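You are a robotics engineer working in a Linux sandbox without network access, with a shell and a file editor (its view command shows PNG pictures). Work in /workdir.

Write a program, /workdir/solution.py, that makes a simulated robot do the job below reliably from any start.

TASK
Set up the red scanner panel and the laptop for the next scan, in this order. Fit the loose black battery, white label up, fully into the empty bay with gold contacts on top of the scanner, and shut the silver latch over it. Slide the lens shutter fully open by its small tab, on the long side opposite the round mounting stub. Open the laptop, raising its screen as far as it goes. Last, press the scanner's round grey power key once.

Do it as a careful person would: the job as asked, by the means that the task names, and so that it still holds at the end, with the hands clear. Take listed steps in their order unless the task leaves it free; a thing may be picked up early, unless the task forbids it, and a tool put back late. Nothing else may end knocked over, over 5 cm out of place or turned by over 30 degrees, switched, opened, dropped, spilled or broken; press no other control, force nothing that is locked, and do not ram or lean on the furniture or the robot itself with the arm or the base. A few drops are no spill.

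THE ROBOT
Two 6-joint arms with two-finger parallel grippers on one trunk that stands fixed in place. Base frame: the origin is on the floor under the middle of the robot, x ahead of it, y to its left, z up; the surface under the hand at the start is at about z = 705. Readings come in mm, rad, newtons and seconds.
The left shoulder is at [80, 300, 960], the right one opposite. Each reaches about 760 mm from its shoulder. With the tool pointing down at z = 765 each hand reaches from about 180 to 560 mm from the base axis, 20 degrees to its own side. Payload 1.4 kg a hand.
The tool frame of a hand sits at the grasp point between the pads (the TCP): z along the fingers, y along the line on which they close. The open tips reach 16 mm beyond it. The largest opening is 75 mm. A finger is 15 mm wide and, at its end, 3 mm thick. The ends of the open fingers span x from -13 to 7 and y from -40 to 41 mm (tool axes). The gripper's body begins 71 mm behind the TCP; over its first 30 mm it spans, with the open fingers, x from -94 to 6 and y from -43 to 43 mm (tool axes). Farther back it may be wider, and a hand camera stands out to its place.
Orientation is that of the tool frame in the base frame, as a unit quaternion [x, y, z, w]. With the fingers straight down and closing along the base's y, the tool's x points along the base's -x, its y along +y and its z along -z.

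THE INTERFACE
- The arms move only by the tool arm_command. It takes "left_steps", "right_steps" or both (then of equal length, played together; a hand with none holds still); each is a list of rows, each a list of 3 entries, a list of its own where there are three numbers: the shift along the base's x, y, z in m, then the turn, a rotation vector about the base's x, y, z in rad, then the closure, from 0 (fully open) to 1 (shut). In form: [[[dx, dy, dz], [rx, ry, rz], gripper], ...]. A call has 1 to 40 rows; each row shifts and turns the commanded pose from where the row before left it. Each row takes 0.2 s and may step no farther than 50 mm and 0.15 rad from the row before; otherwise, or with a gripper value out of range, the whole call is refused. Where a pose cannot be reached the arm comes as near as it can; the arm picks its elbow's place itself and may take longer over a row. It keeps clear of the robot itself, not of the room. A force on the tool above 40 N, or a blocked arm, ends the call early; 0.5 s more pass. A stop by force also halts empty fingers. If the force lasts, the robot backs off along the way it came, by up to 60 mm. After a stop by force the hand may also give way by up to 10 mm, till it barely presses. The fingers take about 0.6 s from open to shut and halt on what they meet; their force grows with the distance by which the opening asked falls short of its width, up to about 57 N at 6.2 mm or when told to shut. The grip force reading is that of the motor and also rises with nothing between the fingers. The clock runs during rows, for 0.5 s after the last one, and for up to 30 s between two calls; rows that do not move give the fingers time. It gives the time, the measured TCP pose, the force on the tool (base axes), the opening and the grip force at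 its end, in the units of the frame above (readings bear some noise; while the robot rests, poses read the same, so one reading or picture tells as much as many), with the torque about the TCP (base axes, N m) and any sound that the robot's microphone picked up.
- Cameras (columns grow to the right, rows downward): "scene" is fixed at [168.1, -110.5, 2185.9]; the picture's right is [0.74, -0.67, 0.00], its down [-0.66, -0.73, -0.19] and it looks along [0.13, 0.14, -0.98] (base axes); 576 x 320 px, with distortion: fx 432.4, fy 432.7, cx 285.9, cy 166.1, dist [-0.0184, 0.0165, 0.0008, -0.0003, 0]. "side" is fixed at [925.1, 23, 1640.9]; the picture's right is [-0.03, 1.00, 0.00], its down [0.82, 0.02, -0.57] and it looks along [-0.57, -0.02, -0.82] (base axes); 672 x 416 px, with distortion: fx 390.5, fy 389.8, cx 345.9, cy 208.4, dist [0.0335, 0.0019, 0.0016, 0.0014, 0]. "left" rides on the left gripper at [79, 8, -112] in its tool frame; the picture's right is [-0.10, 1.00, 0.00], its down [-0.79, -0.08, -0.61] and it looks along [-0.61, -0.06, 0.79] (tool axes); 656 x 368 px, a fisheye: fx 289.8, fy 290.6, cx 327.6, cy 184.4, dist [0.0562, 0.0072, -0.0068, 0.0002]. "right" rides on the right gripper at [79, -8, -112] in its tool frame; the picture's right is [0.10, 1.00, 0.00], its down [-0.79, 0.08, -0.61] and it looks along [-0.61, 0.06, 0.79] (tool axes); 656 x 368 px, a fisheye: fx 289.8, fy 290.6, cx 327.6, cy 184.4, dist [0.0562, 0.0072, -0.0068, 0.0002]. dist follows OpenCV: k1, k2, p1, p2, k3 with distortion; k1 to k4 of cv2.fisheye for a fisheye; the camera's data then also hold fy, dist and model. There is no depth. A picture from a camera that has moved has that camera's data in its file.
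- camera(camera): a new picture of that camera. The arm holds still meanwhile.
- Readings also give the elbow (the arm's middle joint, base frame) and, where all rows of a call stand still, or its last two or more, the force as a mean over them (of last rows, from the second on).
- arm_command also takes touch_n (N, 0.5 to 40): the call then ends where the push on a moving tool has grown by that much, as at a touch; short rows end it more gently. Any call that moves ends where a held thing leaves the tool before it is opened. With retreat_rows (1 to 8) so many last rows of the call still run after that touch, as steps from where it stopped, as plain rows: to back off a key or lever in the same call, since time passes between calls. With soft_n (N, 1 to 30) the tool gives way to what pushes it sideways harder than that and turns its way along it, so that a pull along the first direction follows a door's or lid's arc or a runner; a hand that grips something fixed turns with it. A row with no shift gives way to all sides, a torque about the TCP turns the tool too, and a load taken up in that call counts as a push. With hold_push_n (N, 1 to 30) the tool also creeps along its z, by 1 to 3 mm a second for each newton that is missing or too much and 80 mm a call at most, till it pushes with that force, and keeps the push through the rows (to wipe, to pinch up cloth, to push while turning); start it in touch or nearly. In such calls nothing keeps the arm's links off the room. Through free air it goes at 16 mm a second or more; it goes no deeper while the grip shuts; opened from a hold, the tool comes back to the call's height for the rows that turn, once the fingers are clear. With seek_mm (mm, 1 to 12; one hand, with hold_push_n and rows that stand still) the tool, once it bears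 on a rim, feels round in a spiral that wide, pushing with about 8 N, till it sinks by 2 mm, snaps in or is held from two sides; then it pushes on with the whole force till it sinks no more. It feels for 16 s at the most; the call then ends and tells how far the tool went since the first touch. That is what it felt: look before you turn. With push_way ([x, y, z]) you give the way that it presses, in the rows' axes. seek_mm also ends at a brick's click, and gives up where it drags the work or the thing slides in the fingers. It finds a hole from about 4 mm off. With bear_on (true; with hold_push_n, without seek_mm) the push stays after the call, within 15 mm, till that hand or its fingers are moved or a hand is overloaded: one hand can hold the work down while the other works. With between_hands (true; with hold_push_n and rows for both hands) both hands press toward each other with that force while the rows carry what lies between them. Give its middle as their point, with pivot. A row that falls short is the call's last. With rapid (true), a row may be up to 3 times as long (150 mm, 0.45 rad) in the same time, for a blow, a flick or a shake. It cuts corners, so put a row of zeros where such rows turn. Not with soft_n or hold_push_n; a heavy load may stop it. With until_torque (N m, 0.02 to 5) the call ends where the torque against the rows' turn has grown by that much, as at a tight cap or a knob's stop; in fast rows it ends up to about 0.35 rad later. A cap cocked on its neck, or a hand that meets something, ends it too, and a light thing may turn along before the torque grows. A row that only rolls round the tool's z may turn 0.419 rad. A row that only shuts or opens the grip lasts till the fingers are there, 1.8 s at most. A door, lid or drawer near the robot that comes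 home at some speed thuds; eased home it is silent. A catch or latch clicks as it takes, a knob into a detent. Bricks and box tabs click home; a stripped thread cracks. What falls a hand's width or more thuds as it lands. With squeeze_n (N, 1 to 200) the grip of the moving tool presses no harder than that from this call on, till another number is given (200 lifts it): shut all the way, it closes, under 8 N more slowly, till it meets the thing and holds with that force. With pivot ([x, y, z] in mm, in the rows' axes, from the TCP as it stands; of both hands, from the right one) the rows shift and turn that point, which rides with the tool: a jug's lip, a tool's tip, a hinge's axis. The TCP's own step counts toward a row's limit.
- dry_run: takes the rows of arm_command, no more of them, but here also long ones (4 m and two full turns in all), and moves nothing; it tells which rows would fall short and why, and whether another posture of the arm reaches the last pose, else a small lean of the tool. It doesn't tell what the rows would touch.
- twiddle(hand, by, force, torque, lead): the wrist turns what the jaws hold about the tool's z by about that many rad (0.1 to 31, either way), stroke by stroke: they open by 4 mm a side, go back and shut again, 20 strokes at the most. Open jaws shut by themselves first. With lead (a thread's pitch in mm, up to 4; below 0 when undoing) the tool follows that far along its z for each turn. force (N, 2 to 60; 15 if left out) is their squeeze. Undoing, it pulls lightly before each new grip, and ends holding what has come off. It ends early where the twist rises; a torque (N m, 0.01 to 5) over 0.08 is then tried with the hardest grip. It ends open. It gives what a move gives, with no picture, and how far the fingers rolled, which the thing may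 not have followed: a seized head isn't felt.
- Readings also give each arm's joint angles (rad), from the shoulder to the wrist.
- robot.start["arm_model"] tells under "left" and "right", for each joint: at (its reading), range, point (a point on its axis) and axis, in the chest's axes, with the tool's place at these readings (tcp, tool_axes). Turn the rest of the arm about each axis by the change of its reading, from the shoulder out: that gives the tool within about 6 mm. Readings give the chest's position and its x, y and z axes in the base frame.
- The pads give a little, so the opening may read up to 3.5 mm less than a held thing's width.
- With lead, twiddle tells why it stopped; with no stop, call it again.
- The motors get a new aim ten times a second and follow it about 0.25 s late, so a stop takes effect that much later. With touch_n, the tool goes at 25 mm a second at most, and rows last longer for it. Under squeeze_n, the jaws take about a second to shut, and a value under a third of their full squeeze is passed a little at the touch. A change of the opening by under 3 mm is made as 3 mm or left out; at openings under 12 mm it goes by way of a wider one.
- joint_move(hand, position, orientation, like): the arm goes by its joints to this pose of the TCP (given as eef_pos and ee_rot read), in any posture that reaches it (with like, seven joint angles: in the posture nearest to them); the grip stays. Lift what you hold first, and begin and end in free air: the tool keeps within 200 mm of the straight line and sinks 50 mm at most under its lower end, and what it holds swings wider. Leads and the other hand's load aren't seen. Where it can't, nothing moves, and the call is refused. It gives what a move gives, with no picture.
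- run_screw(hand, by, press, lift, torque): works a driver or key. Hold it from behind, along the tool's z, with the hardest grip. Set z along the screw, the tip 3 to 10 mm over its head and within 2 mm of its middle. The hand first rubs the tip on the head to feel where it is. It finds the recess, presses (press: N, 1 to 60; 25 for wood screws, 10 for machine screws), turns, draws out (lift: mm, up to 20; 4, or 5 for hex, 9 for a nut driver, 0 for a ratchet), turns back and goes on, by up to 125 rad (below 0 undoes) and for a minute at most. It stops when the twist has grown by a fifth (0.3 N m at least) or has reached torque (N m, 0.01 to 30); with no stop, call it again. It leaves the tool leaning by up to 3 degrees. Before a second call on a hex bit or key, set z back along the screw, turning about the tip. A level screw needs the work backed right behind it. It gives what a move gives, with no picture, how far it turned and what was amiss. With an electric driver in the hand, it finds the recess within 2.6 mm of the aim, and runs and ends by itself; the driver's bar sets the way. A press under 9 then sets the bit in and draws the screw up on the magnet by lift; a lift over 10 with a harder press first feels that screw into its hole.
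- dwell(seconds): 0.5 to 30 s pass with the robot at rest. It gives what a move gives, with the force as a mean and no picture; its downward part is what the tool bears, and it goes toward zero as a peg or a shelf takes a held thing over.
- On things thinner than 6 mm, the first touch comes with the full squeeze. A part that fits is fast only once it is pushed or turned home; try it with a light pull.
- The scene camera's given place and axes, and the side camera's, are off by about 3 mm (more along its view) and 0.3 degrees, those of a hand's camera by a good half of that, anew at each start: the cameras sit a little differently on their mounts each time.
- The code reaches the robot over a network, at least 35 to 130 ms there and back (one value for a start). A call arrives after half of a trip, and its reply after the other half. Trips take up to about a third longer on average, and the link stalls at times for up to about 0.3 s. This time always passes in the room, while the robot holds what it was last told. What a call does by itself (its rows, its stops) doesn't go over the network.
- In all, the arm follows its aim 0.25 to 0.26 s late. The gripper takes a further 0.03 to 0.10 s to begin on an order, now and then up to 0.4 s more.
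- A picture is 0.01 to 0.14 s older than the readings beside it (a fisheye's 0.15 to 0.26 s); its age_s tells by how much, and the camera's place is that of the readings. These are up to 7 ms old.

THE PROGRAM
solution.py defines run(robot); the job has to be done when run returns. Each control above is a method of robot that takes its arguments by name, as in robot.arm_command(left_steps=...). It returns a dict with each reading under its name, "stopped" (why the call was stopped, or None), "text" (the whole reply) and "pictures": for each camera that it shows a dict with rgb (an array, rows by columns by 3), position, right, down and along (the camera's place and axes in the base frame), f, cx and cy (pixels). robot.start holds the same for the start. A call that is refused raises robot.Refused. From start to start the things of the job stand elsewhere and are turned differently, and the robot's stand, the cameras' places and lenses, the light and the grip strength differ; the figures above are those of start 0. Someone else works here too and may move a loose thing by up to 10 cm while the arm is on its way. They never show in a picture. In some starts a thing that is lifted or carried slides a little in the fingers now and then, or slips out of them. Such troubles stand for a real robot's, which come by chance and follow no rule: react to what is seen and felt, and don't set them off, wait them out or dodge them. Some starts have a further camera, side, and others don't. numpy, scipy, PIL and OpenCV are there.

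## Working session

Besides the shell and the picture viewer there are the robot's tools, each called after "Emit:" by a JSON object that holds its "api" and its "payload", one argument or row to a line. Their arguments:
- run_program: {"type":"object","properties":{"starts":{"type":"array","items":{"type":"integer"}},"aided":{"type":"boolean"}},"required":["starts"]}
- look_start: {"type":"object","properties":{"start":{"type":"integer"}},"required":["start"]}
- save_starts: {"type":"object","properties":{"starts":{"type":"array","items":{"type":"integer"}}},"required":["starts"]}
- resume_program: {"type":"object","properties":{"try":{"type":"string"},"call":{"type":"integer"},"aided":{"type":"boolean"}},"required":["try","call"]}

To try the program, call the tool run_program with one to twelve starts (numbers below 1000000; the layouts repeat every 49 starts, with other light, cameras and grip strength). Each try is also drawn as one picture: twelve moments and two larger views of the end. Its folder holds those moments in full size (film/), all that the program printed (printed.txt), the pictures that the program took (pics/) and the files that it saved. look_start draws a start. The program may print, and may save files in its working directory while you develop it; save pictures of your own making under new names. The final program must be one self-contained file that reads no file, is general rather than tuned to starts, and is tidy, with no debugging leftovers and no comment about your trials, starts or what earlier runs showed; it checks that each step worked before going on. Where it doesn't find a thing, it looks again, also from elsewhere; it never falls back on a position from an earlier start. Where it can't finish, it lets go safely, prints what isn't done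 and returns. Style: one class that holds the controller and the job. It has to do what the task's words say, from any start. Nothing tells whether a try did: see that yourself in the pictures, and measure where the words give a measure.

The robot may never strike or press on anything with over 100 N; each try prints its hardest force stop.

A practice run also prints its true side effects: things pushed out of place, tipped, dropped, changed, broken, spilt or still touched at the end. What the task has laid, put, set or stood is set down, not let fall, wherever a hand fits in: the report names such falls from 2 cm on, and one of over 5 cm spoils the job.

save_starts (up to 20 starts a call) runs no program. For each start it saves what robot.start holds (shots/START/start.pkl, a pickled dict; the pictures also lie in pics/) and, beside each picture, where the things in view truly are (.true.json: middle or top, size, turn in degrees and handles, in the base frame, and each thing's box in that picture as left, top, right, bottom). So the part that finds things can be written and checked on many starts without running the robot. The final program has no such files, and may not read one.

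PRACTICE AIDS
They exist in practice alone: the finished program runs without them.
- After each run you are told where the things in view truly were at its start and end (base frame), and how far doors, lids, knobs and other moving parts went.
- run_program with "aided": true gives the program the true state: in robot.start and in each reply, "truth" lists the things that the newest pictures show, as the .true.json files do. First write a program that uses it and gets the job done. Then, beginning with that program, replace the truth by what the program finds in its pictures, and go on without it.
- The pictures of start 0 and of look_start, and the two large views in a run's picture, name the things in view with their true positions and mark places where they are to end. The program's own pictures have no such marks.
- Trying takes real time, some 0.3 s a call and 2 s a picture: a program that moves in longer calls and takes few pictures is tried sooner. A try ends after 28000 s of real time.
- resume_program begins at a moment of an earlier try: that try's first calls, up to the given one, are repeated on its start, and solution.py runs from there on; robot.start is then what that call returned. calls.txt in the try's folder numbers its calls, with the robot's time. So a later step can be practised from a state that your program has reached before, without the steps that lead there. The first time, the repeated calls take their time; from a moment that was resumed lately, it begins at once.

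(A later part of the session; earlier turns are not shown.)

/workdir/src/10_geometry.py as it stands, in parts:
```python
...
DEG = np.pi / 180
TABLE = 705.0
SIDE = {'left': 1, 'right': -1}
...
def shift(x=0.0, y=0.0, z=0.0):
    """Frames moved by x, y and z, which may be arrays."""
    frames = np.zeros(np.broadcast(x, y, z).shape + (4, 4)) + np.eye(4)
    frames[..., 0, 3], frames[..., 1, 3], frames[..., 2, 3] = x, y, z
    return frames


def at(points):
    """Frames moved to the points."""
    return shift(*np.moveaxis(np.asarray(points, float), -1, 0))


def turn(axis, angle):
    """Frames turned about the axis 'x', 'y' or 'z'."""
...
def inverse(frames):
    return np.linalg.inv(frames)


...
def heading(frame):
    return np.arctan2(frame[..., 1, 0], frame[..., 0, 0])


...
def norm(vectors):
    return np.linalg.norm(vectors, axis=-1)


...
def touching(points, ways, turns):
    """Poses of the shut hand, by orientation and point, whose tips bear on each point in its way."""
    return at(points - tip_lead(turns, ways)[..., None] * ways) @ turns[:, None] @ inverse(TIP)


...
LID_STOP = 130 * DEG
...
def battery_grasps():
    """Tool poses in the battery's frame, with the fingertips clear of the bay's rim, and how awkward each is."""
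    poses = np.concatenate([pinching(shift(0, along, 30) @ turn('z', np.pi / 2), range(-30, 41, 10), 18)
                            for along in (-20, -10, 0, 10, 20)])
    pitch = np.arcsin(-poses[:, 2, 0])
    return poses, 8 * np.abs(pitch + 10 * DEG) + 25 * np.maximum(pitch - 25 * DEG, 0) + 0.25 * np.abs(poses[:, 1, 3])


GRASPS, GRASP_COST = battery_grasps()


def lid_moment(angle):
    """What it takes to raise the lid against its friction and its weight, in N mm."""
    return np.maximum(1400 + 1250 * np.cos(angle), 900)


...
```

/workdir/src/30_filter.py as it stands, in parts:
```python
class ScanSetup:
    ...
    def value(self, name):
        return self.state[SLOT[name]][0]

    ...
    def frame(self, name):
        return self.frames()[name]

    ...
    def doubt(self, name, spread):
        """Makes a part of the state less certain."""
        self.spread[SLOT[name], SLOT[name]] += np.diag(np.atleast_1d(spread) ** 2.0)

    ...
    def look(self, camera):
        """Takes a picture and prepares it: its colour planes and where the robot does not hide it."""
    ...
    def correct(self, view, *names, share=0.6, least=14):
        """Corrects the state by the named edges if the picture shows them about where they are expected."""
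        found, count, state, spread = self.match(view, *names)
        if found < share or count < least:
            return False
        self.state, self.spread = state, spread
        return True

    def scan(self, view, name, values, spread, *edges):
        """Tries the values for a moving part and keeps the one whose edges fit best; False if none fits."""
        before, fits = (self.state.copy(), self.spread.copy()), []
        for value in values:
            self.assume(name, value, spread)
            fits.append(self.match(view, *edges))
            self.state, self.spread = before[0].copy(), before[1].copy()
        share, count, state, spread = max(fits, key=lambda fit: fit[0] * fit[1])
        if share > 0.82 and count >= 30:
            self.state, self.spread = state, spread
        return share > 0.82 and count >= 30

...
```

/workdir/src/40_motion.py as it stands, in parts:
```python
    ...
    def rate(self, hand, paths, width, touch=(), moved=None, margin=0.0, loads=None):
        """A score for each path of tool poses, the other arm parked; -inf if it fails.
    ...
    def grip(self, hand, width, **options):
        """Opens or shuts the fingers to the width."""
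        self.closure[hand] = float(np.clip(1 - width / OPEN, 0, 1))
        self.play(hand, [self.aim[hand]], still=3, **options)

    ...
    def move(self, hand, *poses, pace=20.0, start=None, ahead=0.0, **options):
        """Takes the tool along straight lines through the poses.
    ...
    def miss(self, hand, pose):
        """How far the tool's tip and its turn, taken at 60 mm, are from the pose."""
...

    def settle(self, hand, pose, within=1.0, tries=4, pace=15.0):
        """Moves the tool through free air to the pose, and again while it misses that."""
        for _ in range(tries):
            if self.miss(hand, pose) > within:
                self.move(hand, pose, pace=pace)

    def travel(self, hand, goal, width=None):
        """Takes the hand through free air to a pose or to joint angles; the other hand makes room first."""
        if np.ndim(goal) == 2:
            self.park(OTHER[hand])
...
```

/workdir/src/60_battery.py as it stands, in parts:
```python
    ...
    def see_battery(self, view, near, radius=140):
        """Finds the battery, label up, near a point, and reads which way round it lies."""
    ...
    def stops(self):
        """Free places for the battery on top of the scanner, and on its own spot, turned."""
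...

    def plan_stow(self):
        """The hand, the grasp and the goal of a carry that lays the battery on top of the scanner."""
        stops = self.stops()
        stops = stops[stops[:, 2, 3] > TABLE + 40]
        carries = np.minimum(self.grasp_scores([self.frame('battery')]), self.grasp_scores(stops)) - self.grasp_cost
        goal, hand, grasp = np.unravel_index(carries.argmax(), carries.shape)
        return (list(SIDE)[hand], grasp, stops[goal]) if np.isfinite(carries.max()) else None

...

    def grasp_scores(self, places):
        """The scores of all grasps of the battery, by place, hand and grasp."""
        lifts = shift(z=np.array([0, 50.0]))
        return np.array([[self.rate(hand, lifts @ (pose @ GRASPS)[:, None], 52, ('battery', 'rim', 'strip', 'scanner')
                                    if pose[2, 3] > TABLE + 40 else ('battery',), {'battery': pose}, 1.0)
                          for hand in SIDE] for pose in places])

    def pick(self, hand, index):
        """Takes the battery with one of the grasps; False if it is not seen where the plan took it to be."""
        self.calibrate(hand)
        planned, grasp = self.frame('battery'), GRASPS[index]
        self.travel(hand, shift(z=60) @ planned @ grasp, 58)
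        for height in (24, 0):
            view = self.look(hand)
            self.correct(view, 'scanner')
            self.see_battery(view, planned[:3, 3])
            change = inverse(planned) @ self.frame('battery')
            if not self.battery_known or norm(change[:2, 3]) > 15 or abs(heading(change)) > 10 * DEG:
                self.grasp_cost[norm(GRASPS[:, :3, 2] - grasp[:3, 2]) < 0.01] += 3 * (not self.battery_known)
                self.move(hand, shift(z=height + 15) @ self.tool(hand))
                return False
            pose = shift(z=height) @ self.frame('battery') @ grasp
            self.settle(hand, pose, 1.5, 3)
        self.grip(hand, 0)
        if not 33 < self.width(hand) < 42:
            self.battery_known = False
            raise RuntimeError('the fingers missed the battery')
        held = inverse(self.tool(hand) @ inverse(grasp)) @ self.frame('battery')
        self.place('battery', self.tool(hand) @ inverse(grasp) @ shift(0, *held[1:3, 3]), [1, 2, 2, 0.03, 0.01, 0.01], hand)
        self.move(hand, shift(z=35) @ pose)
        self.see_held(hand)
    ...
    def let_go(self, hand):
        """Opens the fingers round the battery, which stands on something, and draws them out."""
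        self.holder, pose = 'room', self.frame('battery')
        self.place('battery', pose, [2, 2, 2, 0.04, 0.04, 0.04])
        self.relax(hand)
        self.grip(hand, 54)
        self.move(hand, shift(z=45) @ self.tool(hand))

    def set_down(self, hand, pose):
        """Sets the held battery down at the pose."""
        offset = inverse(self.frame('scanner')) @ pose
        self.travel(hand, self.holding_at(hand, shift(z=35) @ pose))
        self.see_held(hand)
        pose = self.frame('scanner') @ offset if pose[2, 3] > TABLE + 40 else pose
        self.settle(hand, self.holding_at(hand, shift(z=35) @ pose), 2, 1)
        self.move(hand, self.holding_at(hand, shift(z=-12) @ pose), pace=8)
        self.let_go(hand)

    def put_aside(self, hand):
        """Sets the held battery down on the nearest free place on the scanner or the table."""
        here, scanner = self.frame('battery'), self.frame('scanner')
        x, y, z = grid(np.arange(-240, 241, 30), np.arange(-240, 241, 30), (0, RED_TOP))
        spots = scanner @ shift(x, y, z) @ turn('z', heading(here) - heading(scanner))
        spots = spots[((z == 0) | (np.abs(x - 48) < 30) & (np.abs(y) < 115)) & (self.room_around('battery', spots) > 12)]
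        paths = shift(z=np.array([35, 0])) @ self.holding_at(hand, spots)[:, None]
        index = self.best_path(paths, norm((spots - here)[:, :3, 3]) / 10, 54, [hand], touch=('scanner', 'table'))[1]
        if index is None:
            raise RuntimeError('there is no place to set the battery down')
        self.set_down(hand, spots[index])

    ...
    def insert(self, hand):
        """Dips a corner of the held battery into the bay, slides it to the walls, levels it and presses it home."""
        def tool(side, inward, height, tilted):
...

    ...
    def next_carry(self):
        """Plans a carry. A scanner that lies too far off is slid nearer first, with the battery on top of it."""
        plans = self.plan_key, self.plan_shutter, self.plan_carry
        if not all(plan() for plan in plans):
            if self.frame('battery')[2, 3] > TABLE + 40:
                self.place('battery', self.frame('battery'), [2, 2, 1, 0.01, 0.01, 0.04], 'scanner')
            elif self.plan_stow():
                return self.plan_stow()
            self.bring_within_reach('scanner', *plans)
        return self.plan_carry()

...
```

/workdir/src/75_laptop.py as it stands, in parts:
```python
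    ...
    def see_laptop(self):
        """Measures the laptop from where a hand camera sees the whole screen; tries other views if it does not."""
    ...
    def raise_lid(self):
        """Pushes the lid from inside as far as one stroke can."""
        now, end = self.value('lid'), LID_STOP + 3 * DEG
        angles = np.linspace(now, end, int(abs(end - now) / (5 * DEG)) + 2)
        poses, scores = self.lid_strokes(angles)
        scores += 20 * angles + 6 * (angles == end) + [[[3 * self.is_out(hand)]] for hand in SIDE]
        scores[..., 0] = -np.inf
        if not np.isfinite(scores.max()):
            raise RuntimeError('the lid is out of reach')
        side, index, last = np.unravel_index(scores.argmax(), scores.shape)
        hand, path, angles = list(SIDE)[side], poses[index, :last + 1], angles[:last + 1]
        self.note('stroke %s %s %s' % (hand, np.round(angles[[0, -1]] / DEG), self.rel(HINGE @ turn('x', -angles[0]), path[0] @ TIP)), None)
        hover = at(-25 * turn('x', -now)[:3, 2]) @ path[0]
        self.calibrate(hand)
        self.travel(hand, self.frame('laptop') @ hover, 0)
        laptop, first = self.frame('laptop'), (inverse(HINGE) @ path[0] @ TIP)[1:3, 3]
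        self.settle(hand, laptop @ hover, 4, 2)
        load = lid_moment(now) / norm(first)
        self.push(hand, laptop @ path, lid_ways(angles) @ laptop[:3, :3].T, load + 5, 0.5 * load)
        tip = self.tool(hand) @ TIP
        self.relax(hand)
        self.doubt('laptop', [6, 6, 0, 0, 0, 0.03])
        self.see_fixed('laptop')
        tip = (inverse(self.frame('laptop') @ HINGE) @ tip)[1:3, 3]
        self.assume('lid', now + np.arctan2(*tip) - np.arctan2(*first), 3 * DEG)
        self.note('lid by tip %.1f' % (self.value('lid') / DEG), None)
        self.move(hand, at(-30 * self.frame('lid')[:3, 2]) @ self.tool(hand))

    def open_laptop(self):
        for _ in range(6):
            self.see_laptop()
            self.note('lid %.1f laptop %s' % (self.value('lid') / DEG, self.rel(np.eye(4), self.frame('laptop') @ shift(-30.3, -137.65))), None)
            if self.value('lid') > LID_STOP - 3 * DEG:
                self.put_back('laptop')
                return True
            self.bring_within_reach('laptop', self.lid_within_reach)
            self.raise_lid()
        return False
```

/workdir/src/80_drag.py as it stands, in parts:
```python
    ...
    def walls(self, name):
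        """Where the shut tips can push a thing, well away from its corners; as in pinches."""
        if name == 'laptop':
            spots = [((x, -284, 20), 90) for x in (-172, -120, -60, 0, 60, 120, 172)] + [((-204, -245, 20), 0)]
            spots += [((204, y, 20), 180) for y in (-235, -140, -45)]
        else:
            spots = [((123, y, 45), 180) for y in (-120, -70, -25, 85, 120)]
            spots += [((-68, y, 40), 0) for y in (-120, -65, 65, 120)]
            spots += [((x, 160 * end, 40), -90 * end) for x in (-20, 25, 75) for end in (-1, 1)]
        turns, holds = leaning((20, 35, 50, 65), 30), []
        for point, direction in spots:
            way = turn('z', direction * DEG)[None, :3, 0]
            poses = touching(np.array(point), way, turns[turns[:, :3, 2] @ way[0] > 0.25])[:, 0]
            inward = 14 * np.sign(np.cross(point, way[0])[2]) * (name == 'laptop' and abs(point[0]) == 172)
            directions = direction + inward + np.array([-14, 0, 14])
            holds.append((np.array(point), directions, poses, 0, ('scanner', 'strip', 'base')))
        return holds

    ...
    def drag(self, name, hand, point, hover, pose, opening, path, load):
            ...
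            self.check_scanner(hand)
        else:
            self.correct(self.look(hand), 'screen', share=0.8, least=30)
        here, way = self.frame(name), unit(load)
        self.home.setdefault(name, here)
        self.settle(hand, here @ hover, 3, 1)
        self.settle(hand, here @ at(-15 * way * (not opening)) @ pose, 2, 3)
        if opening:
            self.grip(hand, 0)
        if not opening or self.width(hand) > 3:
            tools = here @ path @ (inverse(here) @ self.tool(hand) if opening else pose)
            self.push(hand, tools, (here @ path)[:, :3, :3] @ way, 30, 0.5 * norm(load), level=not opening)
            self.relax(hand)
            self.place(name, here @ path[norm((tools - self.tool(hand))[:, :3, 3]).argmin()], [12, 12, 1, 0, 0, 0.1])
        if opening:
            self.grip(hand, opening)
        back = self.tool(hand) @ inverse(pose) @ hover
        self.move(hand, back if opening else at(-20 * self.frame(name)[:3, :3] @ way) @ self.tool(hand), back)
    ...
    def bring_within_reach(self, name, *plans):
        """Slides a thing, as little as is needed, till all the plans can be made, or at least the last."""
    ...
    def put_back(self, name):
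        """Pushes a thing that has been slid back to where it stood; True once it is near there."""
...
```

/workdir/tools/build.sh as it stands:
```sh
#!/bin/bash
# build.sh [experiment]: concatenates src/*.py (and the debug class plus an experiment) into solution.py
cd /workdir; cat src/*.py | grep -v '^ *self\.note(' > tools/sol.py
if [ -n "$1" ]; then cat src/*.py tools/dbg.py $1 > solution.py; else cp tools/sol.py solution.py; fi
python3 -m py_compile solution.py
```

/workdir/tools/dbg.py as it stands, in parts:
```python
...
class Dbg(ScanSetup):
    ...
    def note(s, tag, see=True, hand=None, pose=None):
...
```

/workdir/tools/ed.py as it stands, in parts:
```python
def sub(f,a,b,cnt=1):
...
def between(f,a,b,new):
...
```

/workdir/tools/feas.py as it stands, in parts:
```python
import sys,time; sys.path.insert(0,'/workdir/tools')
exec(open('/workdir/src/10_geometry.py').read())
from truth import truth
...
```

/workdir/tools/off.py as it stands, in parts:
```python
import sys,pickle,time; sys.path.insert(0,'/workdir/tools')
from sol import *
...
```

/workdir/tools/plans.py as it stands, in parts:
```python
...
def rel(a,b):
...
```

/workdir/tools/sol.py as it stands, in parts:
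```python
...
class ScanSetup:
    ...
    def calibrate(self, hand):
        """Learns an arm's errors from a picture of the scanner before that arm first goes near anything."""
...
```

```bash
cd /workdir; cat > /tmp/e.py <<'E'
import sys; sys.path.insert(0,'/workdir/tools')
from ed import *
sub('30_filter.py',"""        if share > 0.82 and count >= 30:
            self.state, self.spread = state, spread
        return share > 0.82 and count >= 30""","""        if share < 0.75 or count < 30:
            return False
        self.state, self.spread = state, spread
        return True""")
sub('40_motion.py',"""        for _ in range(tries):
            if self.miss(hand, pose) > within:
                self.move(hand, pose, pace=pace)
""","""        for _ in range(tries):
            missed = self.miss(hand, pose)
            if missed > within:
                self.move(hand, pose, pace=pace)
                if self.miss(hand, pose) > max(12, 0.5 * missed):
                    raise RuntimeError(f'the {hand} hand has met something')
""")
sub('10_geometry.py',"""def lid_moment(angle):""",'''def is_up(battery):
    """Whether a pose of the battery is on top of the scanner rather than on the table."""
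    return battery[..., 2, 3] > TABLE + 40


def hover_height(battery):
    """How far above its grasp the fingers are clear of the battery and of a scanner beside it."""
    return 50 if is_up(battery) else 75


def lid_moment(angle):''')
sub('60_battery.py',"stops = stops[stops[:, 2, 3] > TABLE + 40]","stops = stops[is_up(stops)]")
sub('60_battery.py',"pose = self.frame('scanner') @ offset if pose[2, 3] > TABLE + 40 else pose","pose = self.frame('scanner') @ offset if is_up(pose) else pose")
sub('60_battery.py',"if self.frame('battery')[2, 3] > TABLE + 40:","if is_up(self.frame('battery')):")
between('60_battery.py',"    def grasp_scores(","        self.grip(hand, 0)\n",'''    def grasp_scores(self, places):
        """The scores of all grasps of the battery, by place, hand and grasp."""
        scores = []
        for pose in places:
            paths = shift(z=np.linspace(0, hover_height(pose), 3)) @ (pose @ GRASPS)[:, None]
            touch = ('battery', 'rim', 'strip', 'scanner') if is_up(pose) else ('battery',)
            scores.append([self.rate(hand, paths, GAPE, touch, {'battery': pose}, 1.0) for hand in SIDE])
        return np.array(scores)

    def pick(self, hand, index):
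        """Takes the battery with one of the grasps; False if it is not seen where the plan took it to be."""
        self.calibrate(hand)
        planned, grasp = self.frame('battery'), GRASPS[index]
        heights = hover_height(planned), 24, 0
        self.travel(hand, shift(z=heights[0]) @ planned @ grasp, GAPE)
        for above, below in zip(heights, heights[1:]):
            view = self.look(hand)
            self.correct(view, 'scanner')
            self.doubt('battery', [2, 2, 0, 0, 0, 0.03])
            if not self.correct(view, 'battery', share=0.85, least=24):
                self.see_battery(view, planned[:3, 3])
            change = inverse(planned) @ self.frame('battery')
            if not self.battery_known or norm(change[:2, 3]) > 15 or abs(heading(change)) > 10 * DEG:
                self.grasp_cost[norm(GRASPS[:, :3, 2] - grasp[:3, 2]) < 0.01] += 3 * (not self.battery_known)
                self.move(hand, shift(z=heights[0] - above + 10) @ self.tool(hand))
                return False
            pose = self.frame('battery') @ grasp
            self.settle(hand, shift(z=above) @ pose, 2.5, 2)
            self.settle(hand, shift(z=below) @ pose, 1.5, 3)
''')
sub('60_battery.py',"self.grip(hand, 54)","self.grip(hand, GAPE)")
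sub('60_battery.py',"/ 10, 54, [hand]","/ 10, GAPE, [hand]")
sub('10_geometry.py',"GRASPS, GRASP_COST = battery_grasps()","GRASPS, GRASP_COST = battery_grasps()\nGAPE = 52.0    # the opening round the battery")
sub('75_laptop.py',"20 * angles + 6 * (angles == end)","40 * angles + 10 * (angles == end)")
sub('75_laptop.py','''"""Pushes the lid from inside as far as one stroke can."""''','''"""Pushes the lid from inside as far as one stroke can; True if that stroke was aimed beyond the stop."""''')
between('75_laptop.py',"        self.move(hand, at(-30 * self.frame('lid')",None,'''        self.move(hand, at(-30 * self.frame('lid')[:3, 2]) @ self.tool(hand))
        return angles[-1] == end

    def open_laptop(self):
        """Raises the lid, stroke by stroke, till it is seen at its stop."""
        pushed_home = False
        for _ in range(9):
            self.see_laptop()
            self.note('lid %.1f laptop %s' % (self.value('lid') / DEG, self.rel(np.eye(4), self.frame('laptop') @ shift(-30.3, -137.65))), None)
            if self.value('lid') > LID_STOP - (3 if pushed_home else 1) * DEG:
                self.put_back('laptop')
                return True
            self.bring_within_reach('laptop', self.lid_within_reach)
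            pushed_home = self.raise_lid()
        return False
''')
sub('80_drag.py',"""            spots = [((x, -284, 20), 90) for x in (-172, -120, -60, 0, 60, 120, 172)] + [((-204, -245, 20), 0)]
""","""            spots = [((x, -284, 20), 90) for x in range(-120, 121, 60)] + [((-204, -245, 20), 0)]
            spots += [((172 * end, -284, 20), 90 + 14 * end) for end in (-1, 1)]
""")
sub('80_drag.py',"""            way = turn('z', direction * DEG)[None, :3, 0]
            poses = touching(np.array(point), way, turns[turns[:, :3, 2] @ way[0] > 0.25])[:, 0]
            inward = 14 * np.sign(np.cross(point, way[0])[2]) * (name == 'laptop' and abs(point[0]) == 172)
            directions = direction + inward + np.array([-14, 0, 14])
            holds.append((np.array(point), directions, poses, 0, ('scanner', 'strip', 'base')))
""","""            way = turn('z', round(direction / 90) * np.pi / 2)[None, :3, 0]
            poses = touching(np.array(point), way, turns[turns[:, :3, 2] @ way[0] > 0.25])[:, 0]
            holds.append((np.array(point), direction + np.array([-14, 0, 14]), poses, 0, ('scanner', 'strip', 'base')))
""")
E
python3 /tmp/e.py; cat tools/allplans tools/plans.py; grep -n "TABLE + 40" src/*.py
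```

```text
#!/bin/bash
cd /workdir; tools/build.sh; cd tools; A=(${@:-$(seq 0 48)}); a=(); b=(); for i in ${!A[@]}; do if ((i%2)); then a+=(${A[i]}); else b+=(${A[i]}); fi; done
export OMP_NUM_THREADS=1 OPENBLAS_NUM_THREADS=1
(timeout 560 python3 plans.py ${a[@]} > /tmp/p0 2>&1 &  timeout 560 python3 plans.py ${b[@]} > /tmp/p1 2>&1; wait); sort -n /tmp/p0 /tmp/p1 | sed 's/\.\([] ]\)/\1/g; s/  */ /g'
"""offline: which plans exist per layout, and which drags would be chosen (drags are taken to go as planned)"""
from off import *
def rel(a,b):
    D=inverse(a)@b; return np.round([*D[:2,3],heading(D)/DEG])
def job(s):
    j=shot(s); F=true_frames(s); j.log=''
    for n in F: j.place(n,F[n],[1]*6)
    for h in SIDE: j.read[h]=PARK.copy()
    def drag(name,hand,point,hover,pose,opening,path,load):
        home=j.home.setdefault(name,j.frame(name)); C=FOOTING[name][0]
        j.place(name,j.frame(name)@path[-1],[1]*6)
        j.log+=' %s%s@%d>%s=%.1f'%(hand[0],np.round(point[:2]),round(np.arctan2(load[1],load[0])/DEG),rel(home@C,j.frame(name)@C),displacement(name,home,j.frame(name)))
    j.drag=drag
    return j
def step(j,tag,f,*a):
    t=time.time(); j.log=''
    try:
        if f(*a) is False and len(a)==1: j.log+=' STUCK'
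    except RuntimeError: j.log+=' NONE'
    return ' | %s%s%s'%(tag,j.log,'(%.0fs)'%(time.time()-t) if time.time()-t>4 else '') if j.log else ''
def carried(j,p):
    if not p: return ' NOCARRY'
    hand,g,goal=p
    j.place('battery',j.frame('scanner')@BAY if goal is None else goal,[1]*6,'scanner' if goal is None or goal[2,3]>745 else 'room')
    return ' %s%.0f%s'%(hand[0],np.arcsin(-GRASPS[g][2,0])/DEG,'' if goal is None else '>stop')
if __name__=='__main__':
  for s in map(int,sys.argv[1:]):
    j=job(s); o='%2d'%s; B=j.bring_within_reach; plans=j.plan_key,j.plan_shutter,j.plan_carry
    need=[bool(p()) for p in plans]
    if not all(need):
        o+=' far%s'%np.int32(need)+carried(j,j.plan_stow())
        o+=step(j,'bay',B,'scanner',*plans)
    for _ in range(4):
        p=j.plan_carry(); o+=carried(j,p)
        if not p or p[2] is None: break
    j.place('battery',j.frame('scanner')@BAY,[1]*6,'scanner')
    o+=step(j,'latch',B,'scanner',j.plan_latch); j.assume('latch',np.pi/2,0.1)
    o+=step(j,'tab',B,'scanner',j.plan_key,j.plan_shutter); j.assume('shutter',34,0.1)
    o+=step(j,'lid',B,'laptop',j.lid_within_reach); j.assume('lid',LID_STOP,0.1)
    o+=step(j,'back',j.put_back,'laptop')
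    o+=step(j,'key',B,'scanner',j.plan_key)
    o+=step(j,'back',j.put_back,'scanner')
    print(o,flush=True)
src/10_geometry.py:276:    return battery[..., 2, 3] > TABLE + 40
```

```bash
cd /workdir; tools/allplans 2>&1 | cut -c1-170
```

```text
 0 l0 | lid l[-180 -219]@-90>[ 6 -45 14]=0.9 | back l[-172 -284]@90>[-0 2 0]=0.0
 1 l-10>stop r0 | lid l[-180 -219]@-90>[ 6 -45 14]=0.9 | back l[-172 -284]@90>[-0 2 0]=0.0
 2 l-10>stop r0 | lid l[-180 -219]@-75>[ 18 -42 16]=0.9 | back l[-120 -284]@104>[-1 1 3]=0.1
 3 l20
 4 l-10>stop r-10 | lid l[-180 -219]@-60>[ 12 -19 8]=0.5
 5 l-20>stop r-10 | lid l[-180 -219]@-60>[ 12 -19 8]=0.5
 6 r0 | lid l[-180 -219]@-90>[ 6 -45 14]=0.9 | back l[-172 -284]@90>[-0 2 0]=0.0
 7 l-10>stop r0 | lid l[-180 -219]@-60>[ 12 -19 8]=0.5
 8 r0
 9 l0>stop r-10 | lid l[-180 -219]@-90>[ 6 -45 14]=0.9 | back l[-172 -284]@90>[-0 2 0]=0.0
10 r-10>stop l10 | lid l[-180 -219]@-90>[ 4 -40 13]=0.8 | back l[-172 -284]@62>[15 -8 8]=0.4
11 l-20 | lid l[-180 -219]@-60>[ 12 -19 8]=0.5
12 l0>stop l0 | lid l[-180 -219]@-75>[ 18 -42 16]=0.9 | back l[-120 -284]@104>[-1 1 3]=0.1
13 r-10>stop r0 | lid l[-180 -219]@-90>[ 6 -45 14]=0.9 | back l[-172 -284]@90>[-0 2 0]=0.0
14 l-20>stop l20
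15 l-20 | lid l[-180 -219]@-90>[ 6 -45 14]=0.9 | back l[-172 -284]@90>[-0 2 0]=0.0
16 l0 | lid l[-180 -219]@-90>[ 6 -45 14]=0.9 | back l[-172 -284]@90>[-0 2 0]=0.0
17 far[1 1 0] r-10>stop | bay l[126 11]@-50>[ 28 -46 -18]=1.1(10s) r30 | back l[123 85]@166>[ -9 -30 -1]=0.6
18 far[1 1 0] r40>stop | bay r[126 11]@-30>[ 105 -119 -37]=3.2(26s) l40>stop r-10 | back l[123 -25]@166>[ 17 -9 -38]=1.3 r[123 120]@166>[-16 18 -14]=0.6
19 l-30>stop l0
20 r-10>stop r-10 | lid l[-180 -219]@-90>[ 6 -45 14]=0.9 | back l[-172 -284]@90>[-0 2 0]=0.0
21 r-10>stop r0 | lid l[-180 -219]@-90>[ 6 -45 14]=0.9 | back l[-172 -284]@90>[-0 2 0]=0.0
22 l-10 | lid l[-180 -219]@-90>[ 8 -54 18]=1.1 | back l[-172 -284]@90>[-0 2 0]=0.0
23 l-10 | lid l[-180 -219]@-90>[ 6 -45 14]=0.9 | back l[-172 -284]@90>[-0 2 0]=0.0
24 l-30
25 l10 | lid l[-180 -219]@-90>[ 6 -45 14]=0.9 | back l[-172 -284]@90>[-0 2 0]=0.0
26 l-10>stop r-10 | lid l[-180 -219]@-90>[ 6 -45 14]=0.9 | back l[-172 -284]@90>[-0 2 0]=0.0
27 far[1 0 0] r40>stop | bay r[-105 0]@168>[-200 87 -23]=4.4(18s) r10 | back r[-68 -65]@-14>[-41 61 32]=1.6 l[ 75 160]@-76>[-3 7 10]=0.3
28 r10 | lid l[-180 -219]@-90>[ 6 -45 14]=0.9 | back l[-172 -284]@90>[-0 2 0]=0.0
29 far[0 1 0] r-30>stop | bay l[126 11]@-20>[ 78 -41 -15]=1.8(5s) r10>stop r30 | back l[123 -25]@166>[ 17 -6 -15]=0.5
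30 l-20>stop l20
31 l0>stop r-10 | lid l[-180 -219]@-90>[ 6 -45 14]=0.9 | back l[-172 -284]@90>[-0 2 0]=0.0
32 l-20>stop l20
33 l-30>stop l0
34 far[1 1 0] r-10>stop | bay r[126 11]@-30>[ 90 -90 -30]=2.6(39s) r0 | back r[123 -25]@166>[ 4 -7 -30]=1.0 r[123 120]@166>[-21 11 -14]=0.5
35 l-20 | lid l[-180 -219]@-90>[ 6 -45 14]=0.9 | back l[-172 -284]@90>[-0 2 0]=0.0
36 r-30
37 l0>stop r0 | lid l[-180 -219]@-75>[ 18 -42 16]=0.9 | back l[-120 -284]@104>[-1 1 3]=0.1
38 l-30 | lid l[-180 -219]@-90>[ 4 -40 13]=0.8 | back l[-172 -284]@90>[-0 2 0]=0.0
39 l-30
40 r-10>stop r-10 | lid l[-180 -219]@-90>[ 6 -45 14]=0.9 | back l[-172 -284]@90>[-0 2 0]=0.0
41 l-20>stop l0 | lid l[-180 -219]@-60>[ 12 -19 8]=0.5
42 r10 | lid l[-180 -219]@-90>[ 6 -45 14]=0.9 | back l[-172 -284]@90>[-0 2 0]=0.0
43 l-20 | lid l[-180 -219]@-60>[ 12 -19 8]=0.5
44 l-10 | lid l[-180 -219]@-90>[ 6 -45 14]=0.9 | back l[-172 -284]@90>[-0 2 0]=0.0
45 l0 | lid l[-180 -219]@-90>[ 8 -54 18]=1.1 | back l[-172 -284]@90>[-0 2 0]=0.0
46 l0>stop r-10 | lid l[-180 -219]@-90>[ 6 -45 14]=0.9 | back l[-172 -284]@90>[-0 2 0]=0.0
47 far[0 1 0] r40>stop | bay r[126 11]@-20>[118 -74 -24]=2.8(9s) r0>stop r-30 | back r[123 85]@166>[ 17 -45 20]=1.0 l[ -20 -160]@104>[-2 -8 7]=0.2
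48 r-10>stop r0 | lid l[-180 -219]@-90>[ 6 -45 14]=0.9 | back l[-172 -284]@90>[-0 2 0]=0.0
```

```bash
cd /workdir; tools/build.sh exp/all.py; cat exp/all.py
```

```text
def run(robot): guarded(robot, job)
def job(j):
    j.do_job()
    for c in j.fixed_cameras: j.look(c)
```

Emit:
{"api": "run_program", "payload": {
  "starts": [67,76,96,66,78,108]
}}

```text
start 67: the program ran to its end; ended at 488 s after 324 calls; force stops 0; side effects: none; picture: runs/027_start67/film.png
truly, at the start (base frame, mm): red scanner panel middle [711.0, -145.0, 755.0], turned -162.0 degrees; battery latch middle [739.0, -191.0, 811.0], turned to 90.0 degrees (shut 0.0, open 90.0); lens shutter middle [587.0, -170.0, 742.0], slid to 0.0 (shut 0.0, open 34.0); laptop lid middle [510.0, 287.0, 815.0], turned to 30.0 degrees (shut 0.0, open 110.0); scanner power key middle [712.0, -17.0, 775.0], slid to -0.0 (shut 0.0, open 2.0); laptop space key middle [454.0, 248.0, 738.0], slid to -0.0 (shut 0.0, open 2.0); laptop middle [482.0, 264.0, 725.0], turned 3.0 degrees; battery pack middle [450.0, -150.0, 720.0], turned 0.0 degrees; laptop enter key middle [590.0, 292.0, 738.0], slid to -0.0 (shut 0.0, open 2.0); keyboard middle [507.0, 588.0, 798.0], turned 0.0 degrees; keyboard enter key middle [581.0, 575.0, 807.0], slid to -0.0 (shut 0.0, open 2.0); laptop cord middle [219.0, 166.0, 540.0]; scanner scan key middle [724.0, -55.0, 775.0], slid to -0.0 (shut 0.0, open 2.0)
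truly, at the end (base frame, mm): red scanner panel middle [714.0, -145.0, 755.0], turned -159.0 degrees; battery latch middle [786.0, -209.0, 811.0], turned to 0.0 degrees (shut 0.0, open 90.0); lens shutter middle [604.0, -209.0, 742.0], slid to 34.0 (shut 0.0, open 34.0); laptop lid middle [501.0, 492.0, 848.0], turned to 130.0 degrees (shut 0.0, open 110.0); scanner power key middle [707.0, -17.0, 775.0], slid to -0.0 (shut 0.0, open 2.0); laptop escape key middle [334.0, 338.0, 738.0], slid to -0.0 (shut 0.0, open 2.0); keyboard middle [507.0, 588.0, 798.0], turned 0.0 degrees; monitor middle [561.0, 769.0, 1022.0], turned -10.0 degrees
truly, parts that move: battery latch turns from 0 (shut) to 90 (open) degrees: 90 at the start, -0 to 90 on the way, 0 at the end; lens shutter slides from 0 (shut) to 34 (open) mm: 0 at the start, 0 to 34 on the way, 34 at the end; laptop lid turns from 0 (shut) to 110 (open) degrees: 30 at the start, 30 to 130 on the way, 130 at the end; scanner power key slides from 0 (shut) to 2 (open) mm: -0 at the start, -0 to -0 on the way, -0 at the end; laptop space key slides from 0 (shut) to 2 (open) mm: -0 at the start, -0 to -0 on the way, -0 at the end; laptop enter key slides from 0 (shut) to 2 (open) mm: -0 at the start, -0 to -0 on the way, -0 at the end; keyboard enter key slides from 0 (shut) to 2 (open) mm: -0 at the start, -0 to -0 on the way, -0 at the end; scanner scan key slides from 0 (shut) to 2 (open) mm: -0 at the start, -0 to -0 on the way, -0 at the end

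start 76: the program ran to its end; ended at 628 s after 408 calls; force stops 4, the hardest at 40 N; side effects: scanner was pushed out of place; picture: runs/027_start76/film.png
truly, at the start (base frame, mm): red scanner panel middle [668.0, -145.0, 755.0], turned 12.0 degrees; battery latch middle [646.0, -96.0, 811.0], turned to 90.0 degrees (shut 0.0, open 90.0); lens shutter middle [794.0, -133.0, 742.0], slid to 0.0 (shut 0.0, open 34.0); laptop lid middle [510.0, 287.0, 815.0], turned to 30.0 degrees (shut 0.0, open 110.0); scanner power key middle [654.0, -272.0, 775.0], slid to -0.0 (shut 0.0, open 2.0); laptop space key middle [454.0, 248.0, 738.0], slid to -0.0 (shut 0.0, open 2.0); laptop middle [482.0, 264.0, 725.0], turned 3.0 degrees; battery pack middle [450.0, -150.0, 720.0], turned 0.0 degrees; laptop enter key middle [590.0, 292.0, 738.0], slid to -0.0 (shut 0.0, open 2.0); scanner scan key middle [646.0, -233.0, 775.0], slid to -0.0 (shut 0.0, open 2.0); keyboard middle [507.0, 588.0, 798.0], turned 0.0 degrees; keyboard enter key middle [581.0, 575.0, 807.0], slid to -0.0 (shut 0.0, open 2.0); laptop cord middle [219.0, 166.0, 540.0]; computer mouse middle [751.0, 563.0, 802.0], turned 8.0 degrees
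truly, at the end (base frame, mm): red scanner panel middle [670.0, -93.0, 755.0], turned -7.0 degrees; battery latch middle [635.0, -4.0, 811.0], turned to -0.0 degrees (shut 0.0, open 90.0); lens shutter middle [797.0, -89.0, 742.0], slid to 32.7 (shut 0.0, open 34.0); laptop lid middle [510.0, 294.0, 826.0], turned to 35.8 degrees (shut 0.0, open 110.0); scanner power key middle [616.0, -210.0, 775.0], slid to -0.0 (shut 0.0, open 2.0); keyboard middle [507.0, 588.0, 798.0], turned 0.0 degrees; monitor middle [561.0, 769.0, 1022.0], turned -10.0 degrees; keyboard enter key middle [581.0, 575.0, 807.0], slid to -0.0 (shut 0.0, open 2.0)
truly, parts that move: battery latch turns from 0 (shut) to 90 (open) degrees: 90 at the start, -0 to 90 on the way, -0 at the end; lens shutter slides from 0 (shut) to 34 (open) mm: 0 at the start, 0 to 34 on the way, 32.7 at the end; laptop lid turns from 0 (shut) to 110 (open) degrees: 30 at the start, 30 to 35.8 on the way, 35.8 at the end; scanner power key slides from 0 (shut) to 2 (open) mm: -0 at the start, -0 to -0 on the way, -0 at the end; laptop space key slides from 0 (shut) to 2 (open) mm: -0 at the start, -0 to -0 on the way, -0 at the end; laptop enter key slides from 0 (shut) to 2 (open) mm: -0 at the start, -0 to -0 on the way, -0 at the end; scanner scan key slides from 0 (shut) to 2 (open) mm: -0 at the start, -0 to -0 on the way, -0 at the end; keyboard enter key slides from 0 (shut) to 2 (open) mm: -0 at the start, -0 to -0 on the way, -0 at the end

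start 96: the program ran to its end; ended at 543 s after 367 calls; force stops 4, the hardest at 40 N; side effects: none; picture: runs/027_start96/film.png
truly, at the start (base frame, mm): red scanner panel middle [727.0, -144.0, 755.0], turned -179.0 degrees; battery latch middle [740.0, -197.0, 811.0], turned to 90.0 degrees (shut 0.0, open 90.0); lens shutter middle [602.0, -133.0, 742.0], slid to 0.0 (shut 0.0, open 34.0); laptop lid middle [510.0, 287.0, 815.0], turned to 30.0 degrees (shut 0.0, open 110.0); scanner power key middle [765.0, -22.0, 775.0], slid to -0.0 (shut 0.0, open 2.0); laptop space key middle [454.0, 248.0, 738.0], slid to -0.0 (shut 0.0, open 2.0); laptop middle [482.0, 264.0, 725.0], turned 3.0 degrees; battery pack middle [450.0, -150.0, 720.0], turned 0.0 degrees; laptop enter key middle [590.0, 292.0, 738.0], slid to -0.0 (shut 0.0, open 2.0); keyboard middle [507.0, 588.0, 798.0], turned 0.0 degrees; keyboard enter key middle [581.0, 575.0, 807.0], slid to -0.0 (shut 0.0, open 2.0); laptop cord middle [219.0, 166.0, 540.0]; computer mouse middle [751.0, 563.0, 802.0], turned 8.0 degrees
truly, at the end (base frame, mm): red scanner panel middle [734.0, -131.0, 755.0], turned 174.0 degrees; battery latch middle [769.0, -220.0, 811.0], turned to 0.0 degrees (shut 0.0, open 90.0); lens shutter middle [606.0, -138.0, 742.0], slid to 34.0 (shut 0.0, open 34.0); laptop lid middle [501.0, 492.0, 848.0], turned to 130.0 degrees (shut 0.0, open 110.0); scanner power key middle [786.0, -14.0, 775.0], slid to -0.0 (shut 0.0, open 2.0); laptop escape key middle [334.0, 338.0, 738.0], slid to -0.0 (shut 0.0, open 2.0); monitor middle [561.0, 769.0, 1022.0], turned -10.0 degrees
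truly, parts that move: battery latch turns from 0 (shut) to 90 (open) degrees: 90 at the start, -0 to 90 on the way, 0 at the end; lens shutter slides from 0 (shut) to 34 (open) mm: 0 at the start, 0 to 34 on the way, 34 at the end; laptop lid turns from 0 (shut) to 110 (open) degrees: 30 at the start, 30 to 130 on the way, 130 at the end; scanner power key slides from 0 (shut) to 2 (open) mm: -0 at the start, -0 to -0 on the way, -0 at the end; laptop space key slides from 0 (shut) to 2 (open) mm: -0 at the start, -0 to -0 on the way, -0 at the end; laptop enter key slides from 0 (shut) to 2 (open) mm: -0 at the start, -0 to -0 on the way, -0 at the end; keyboard enter key slides from 0 (shut) to 2 (open) mm: -0 at the start, -0 to -0 on the way, -0 at the end; scanner scan key slides from 0 (shut) to 2 (open) mm: -0 at the start, -0 to -0 on the way, -0 at the end

start 66: the program ran to its end; ended at 524 s after 350 calls; force stops 0; side effects: none; picture: runs/027_start66/film.png
truly, at the start (base frame, mm): red scanner panel middle [613.0, -125.0, 755.0], turned 178.0 degrees; battery latch middle [624.0, -178.0, 811.0], turned to 90.0 degrees (shut 0.0, open 90.0); lens shutter middle [488.0, -108.0, 742.0], slid to 0.0 (shut 0.0, open 34.0); laptop lid middle [410.0, 287.0, 815.0], turned to 30.0 degrees (shut 0.0, open 110.0); scanner power key middle [657.0, -4.0, 775.0], slid to -0.0 (shut 0.0, open 2.0); laptop space key middle [354.0, 248.0, 738.0], slid to -0.0 (shut 0.0, open 2.0); laptop middle [382.0, 264.0, 725.0], turned 3.0 degrees; laptop enter key middle [490.0, 292.0, 738.0], slid to -0.0 (shut 0.0, open 2.0); battery pack middle [350.0, -150.0, 720.0], turned 0.0 degrees; laptop power key middle [584.0, 384.0, 738.0],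 slid to -0.0 (shut 0.0, open 2.0); keyboard enter key middle [481.0, 575.0, 807.0], slid to -0.0 (shut 0.0, open 2.0); keyboard middle [407.0, 588.0, 798.0], turned 0.0 degrees; computer mouse middle [651.0, 563.0, 802.0], turned 8.0 degrees; scanner scan key middle [656.0, -44.0, 775.0], slid to -0.0 (shut 0.0, open 2.0); monitor middle [461.0, 769.0, 1022.0], turned -10.0 degrees
truly, at the end (base frame, mm): red scanner panel middle [630.0, -101.0, 755.0], turned 173.0 degrees; battery latch middle [664.0, -191.0, 811.0], turned to 0.0 degrees (shut 0.0, open 90.0); lens shutter middle [503.0, -107.0, 742.0], slid to 34.0 (shut 0.0, open 34.0); laptop lid middle [410.0, 290.0, 819.0], turned to 32.3 degrees (shut 0.0, open 110.0); scanner power key middle [684.0, 15.0, 775.0], slid to -0.0 (shut 0.0, open 2.0); keyboard middle [407.0, 588.0, 798.0], turned 0.0 degrees; monitor middle [461.0, 769.0, 1022.0], turned -10.0 degrees; keyboard enter key middle [481.0, 575.0, 807.0], slid to -0.0 (shut 0.0, open 2.0); laptop space key middle [354.0, 248.0, 738.0], slid to -0.0 (shut 0.0, open 2.0); laptop middle [381.0, 264.0, 725.0], turned 3.0 degrees
truly, parts that move: battery latch turns from 0 (shut) to 90 (open) degrees: 90 at the start, -0 to 90 on the way, 0 at the end; lens shutter slides from 0 (shut) to 34 (open) mm: 0 at the start, 0 to 34 on the way, 34 at the end; laptop lid turns from 0 (shut) to 110 (open) degrees: 30 at the start, 30 to 32.3 on the way, 32.3 at the end; scanner power key slides from 0 (shut) to 2 (open) mm: -0 at the start, -0 to -0 on the way, -0 at the end; laptop space key slides from 0 (shut) to 2 (open) mm: -0 at the start, -0 to -0 on the way, -0 at the end; laptop enter key slides from 0 (shut) to 2 (open) mm: -0 at the start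, -0 to -0 on the way, -0 at the end; laptop power key slides from 0 (shut) to 2 (open) mm: -0 at the start, -0 to -0 on the way, -0 at the end; keyboard enter key slides from 0 (shut) to 2 (open) mm: -0 at the start, -0 to -0 on the way, -0 at the end

start 78: the program ran to its end; ended at 521 s after 353 calls; force stops 0; side effects: none; picture: runs/027_start78/film.png
truly, at the start (base frame, mm): red scanner panel middle [701.0, -149.0, 755.0], turned 164.0 degrees; battery latch middle [699.0, -203.0, 811.0], turned to 90.0 degrees (shut 0.0, open 90.0); lens shutter middle [584.0, -102.0, 742.0], slid to 0.0 (shut 0.0, open 34.0); laptop lid middle [510.0, 287.0, 815.0], turned to 30.0 degrees (shut 0.0, open 110.0); scanner power key middle [773.0, -42.0, 775.0], slid to -0.0 (shut 0.0, open 2.0); laptop space key middle [454.0, 248.0, 738.0], slid to -0.0 (shut 0.0, open 2.0); laptop middle [482.0, 264.0, 725.0], turned 3.0 degrees; battery pack middle [450.0, -150.0, 720.0], turned 0.0 degrees; laptop enter key middle [590.0, 292.0, 738.0], slid to -0.0 (shut 0.0, open 2.0); keyboard middle [507.0, 588.0, 798.0], turned 0.0 degrees; laptop power key middle [684.0, 384.0, 738.0], slid to -0.0 (shut 0.0, open 2.0); keyboard enter key middle [581.0, 575.0, 807.0], slid to -0.0 (shut 0.0, open 2.0); laptop plug middle [248.0, 210.0, 550.0], turned -90.0 degrees; laptop cord middle [219.0, 166.0, 540.0]; scanner scan key middle [762.0, -81.0, 775.0], slid to -0.0 (shut 0.0, open 2.0)
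truly, at the end (base frame, mm): red scanner panel middle [692.0, -146.0, 755.0], turned 169.0 degrees; battery latch middle [720.0, -238.0, 811.0], turned to 0.0 degrees (shut 0.0, open 90.0); lens shutter middle [571.0, -110.0, 742.0], slid to 0.0 (shut 0.0, open 34.0); laptop lid middle [501.0, 492.0, 848.0], turned to 130.0 degrees (shut 0.0, open 110.0); scanner power key middle [753.0, -33.0, 775.0], slid to -0.0 (shut 0.0, open 2.0); laptop escape key middle [334.0, 338.0, 738.0], slid to -0.0 (shut 0.0, open 2.0); keyboard middle [507.0, 588.0, 798.0], turned 0.0 degrees; monitor middle [561.0, 769.0, 1022.0], turned -10.0 degrees
truly, parts that move: battery latch turns from 0 (shut) to 90 (open) degrees: 90 at the start, -0 to 90 on the way, 0 at the end; lens shutter slides from 0 (shut) to 34 (open) mm: 0 at the start, 0 to 34 on the way, 0 at the end; laptop lid turns from 0 (shut) to 110 (open) degrees: 30 at the start, 30 to 130 on the way, 130 at the end; scanner power key slides from 0 (shut) to 2 (open) mm: -0 at the start, -0 to -0 on the way, -0 at the end; laptop space key slides from 0 (shut) to 2 (open) mm: -0 at the start, -0 to -0 on the way, -0 at the end; laptop enter key slides from 0 (shut) to 2 (open) mm: -0 at the start, -0 to -0 on the way, -0 at the end; laptop power key slides from 0 (shut) to 2 (open) mm: -0 at the start, -0 to -0 on the way, -0 at the end; keyboard enter key slides from 0 (shut) to 2 (open) mm: -0 at the start, -0 to -0 on the way, -0 at the end

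start 108: the program ran to its end; ended at 404 s after 274 calls; force stops 0; side effects: none; picture: runs/027_start108/film.png
truly, at the start (base frame, mm): red scanner panel middle [375.0, 6.0, 755.0], turned 0.0 degrees; battery latch middle [363.0, 59.0, 811.0], turned to 90.0 degrees (shut 0.0, open 90.0); lens shutter middle [500.0, -7.0, 742.0], slid to 0.0 (shut 0.0, open 34.0); laptop lid middle [737.0, 140.0, 815.0], turned to 30.0 degrees (shut 0.0, open 110.0); scanner power key middle [335.0, -116.0, 775.0], slid to -0.0 (shut 0.0, open 2.0); battery pack middle [300.0, 200.0, 720.0], turned -90.0 degrees; scanner scan key middle [335.0, -76.0, 775.0], slid to -0.0 (shut 0.0, open 2.0); laptop space key middle [698.0, 196.0, 738.0], slid to -0.0 (shut 0.0, open 2.0); laptop middle [714.0, 168.0, 725.0], turned -87.0 degrees; laptop cord middle [616.0, 431.0, 540.0]; laptop enter key middle [742.0, 60.0, 738.0], slid to -0.0 (shut 0.0, open 2.0)
truly, at the end (base frame, mm): red scanner panel middle [374.0, 6.0, 755.0], turned 0.0 degrees; battery latch middle [330.0, 91.0, 811.0], turned to 0.0 degrees (shut 0.0, open 90.0); lens shutter middle [500.0, 27.0, 742.0], slid to 34.0 (shut 0.0, open 34.0); laptop lid middle [902.0, 186.0, 848.0], turned to 130.0 degrees (shut 0.0, open 110.0); scanner power key middle [335.0, -116.0, 775.0], slid to -0.0 (shut 0.0, open 2.0)
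truly, parts that move: battery latch turns from 0 (shut) to 90 (open) degrees: 90 at the start, -0 to 90 on the way, 0 at the end; lens shutter slides from 0 (shut) to 34 (open) mm: 0 at the start, 0 to 34 on the way, 34 at the end; laptop lid turns from 0 (shut) to 110 (open) degrees: 30 at the start, 29.1 to 130 on the way, 130 at the end; scanner power key slides from 0 (shut) to 2 (open) mm: -0 at the start, -0 to -0 on the way, -0 at the end; scanner scan key slides from 0 (shut) to 2 (open) mm: -0 at the start, -0 to -0 on the way, -0 at the end; laptop space key slides from 0 (shut) to 2 (open) mm: -0 at the start, -0 to -0 on the way, -0 at the end; laptop enter key slides from 0 (shut) to 2 (open) mm: -0 at the start, -0 to -0 on the way, -0 at the end; laptop power key slides from 0 (shut) to 2 (open) mm: -0 at the start, -0 to -0 on the way, -0 at the end
```

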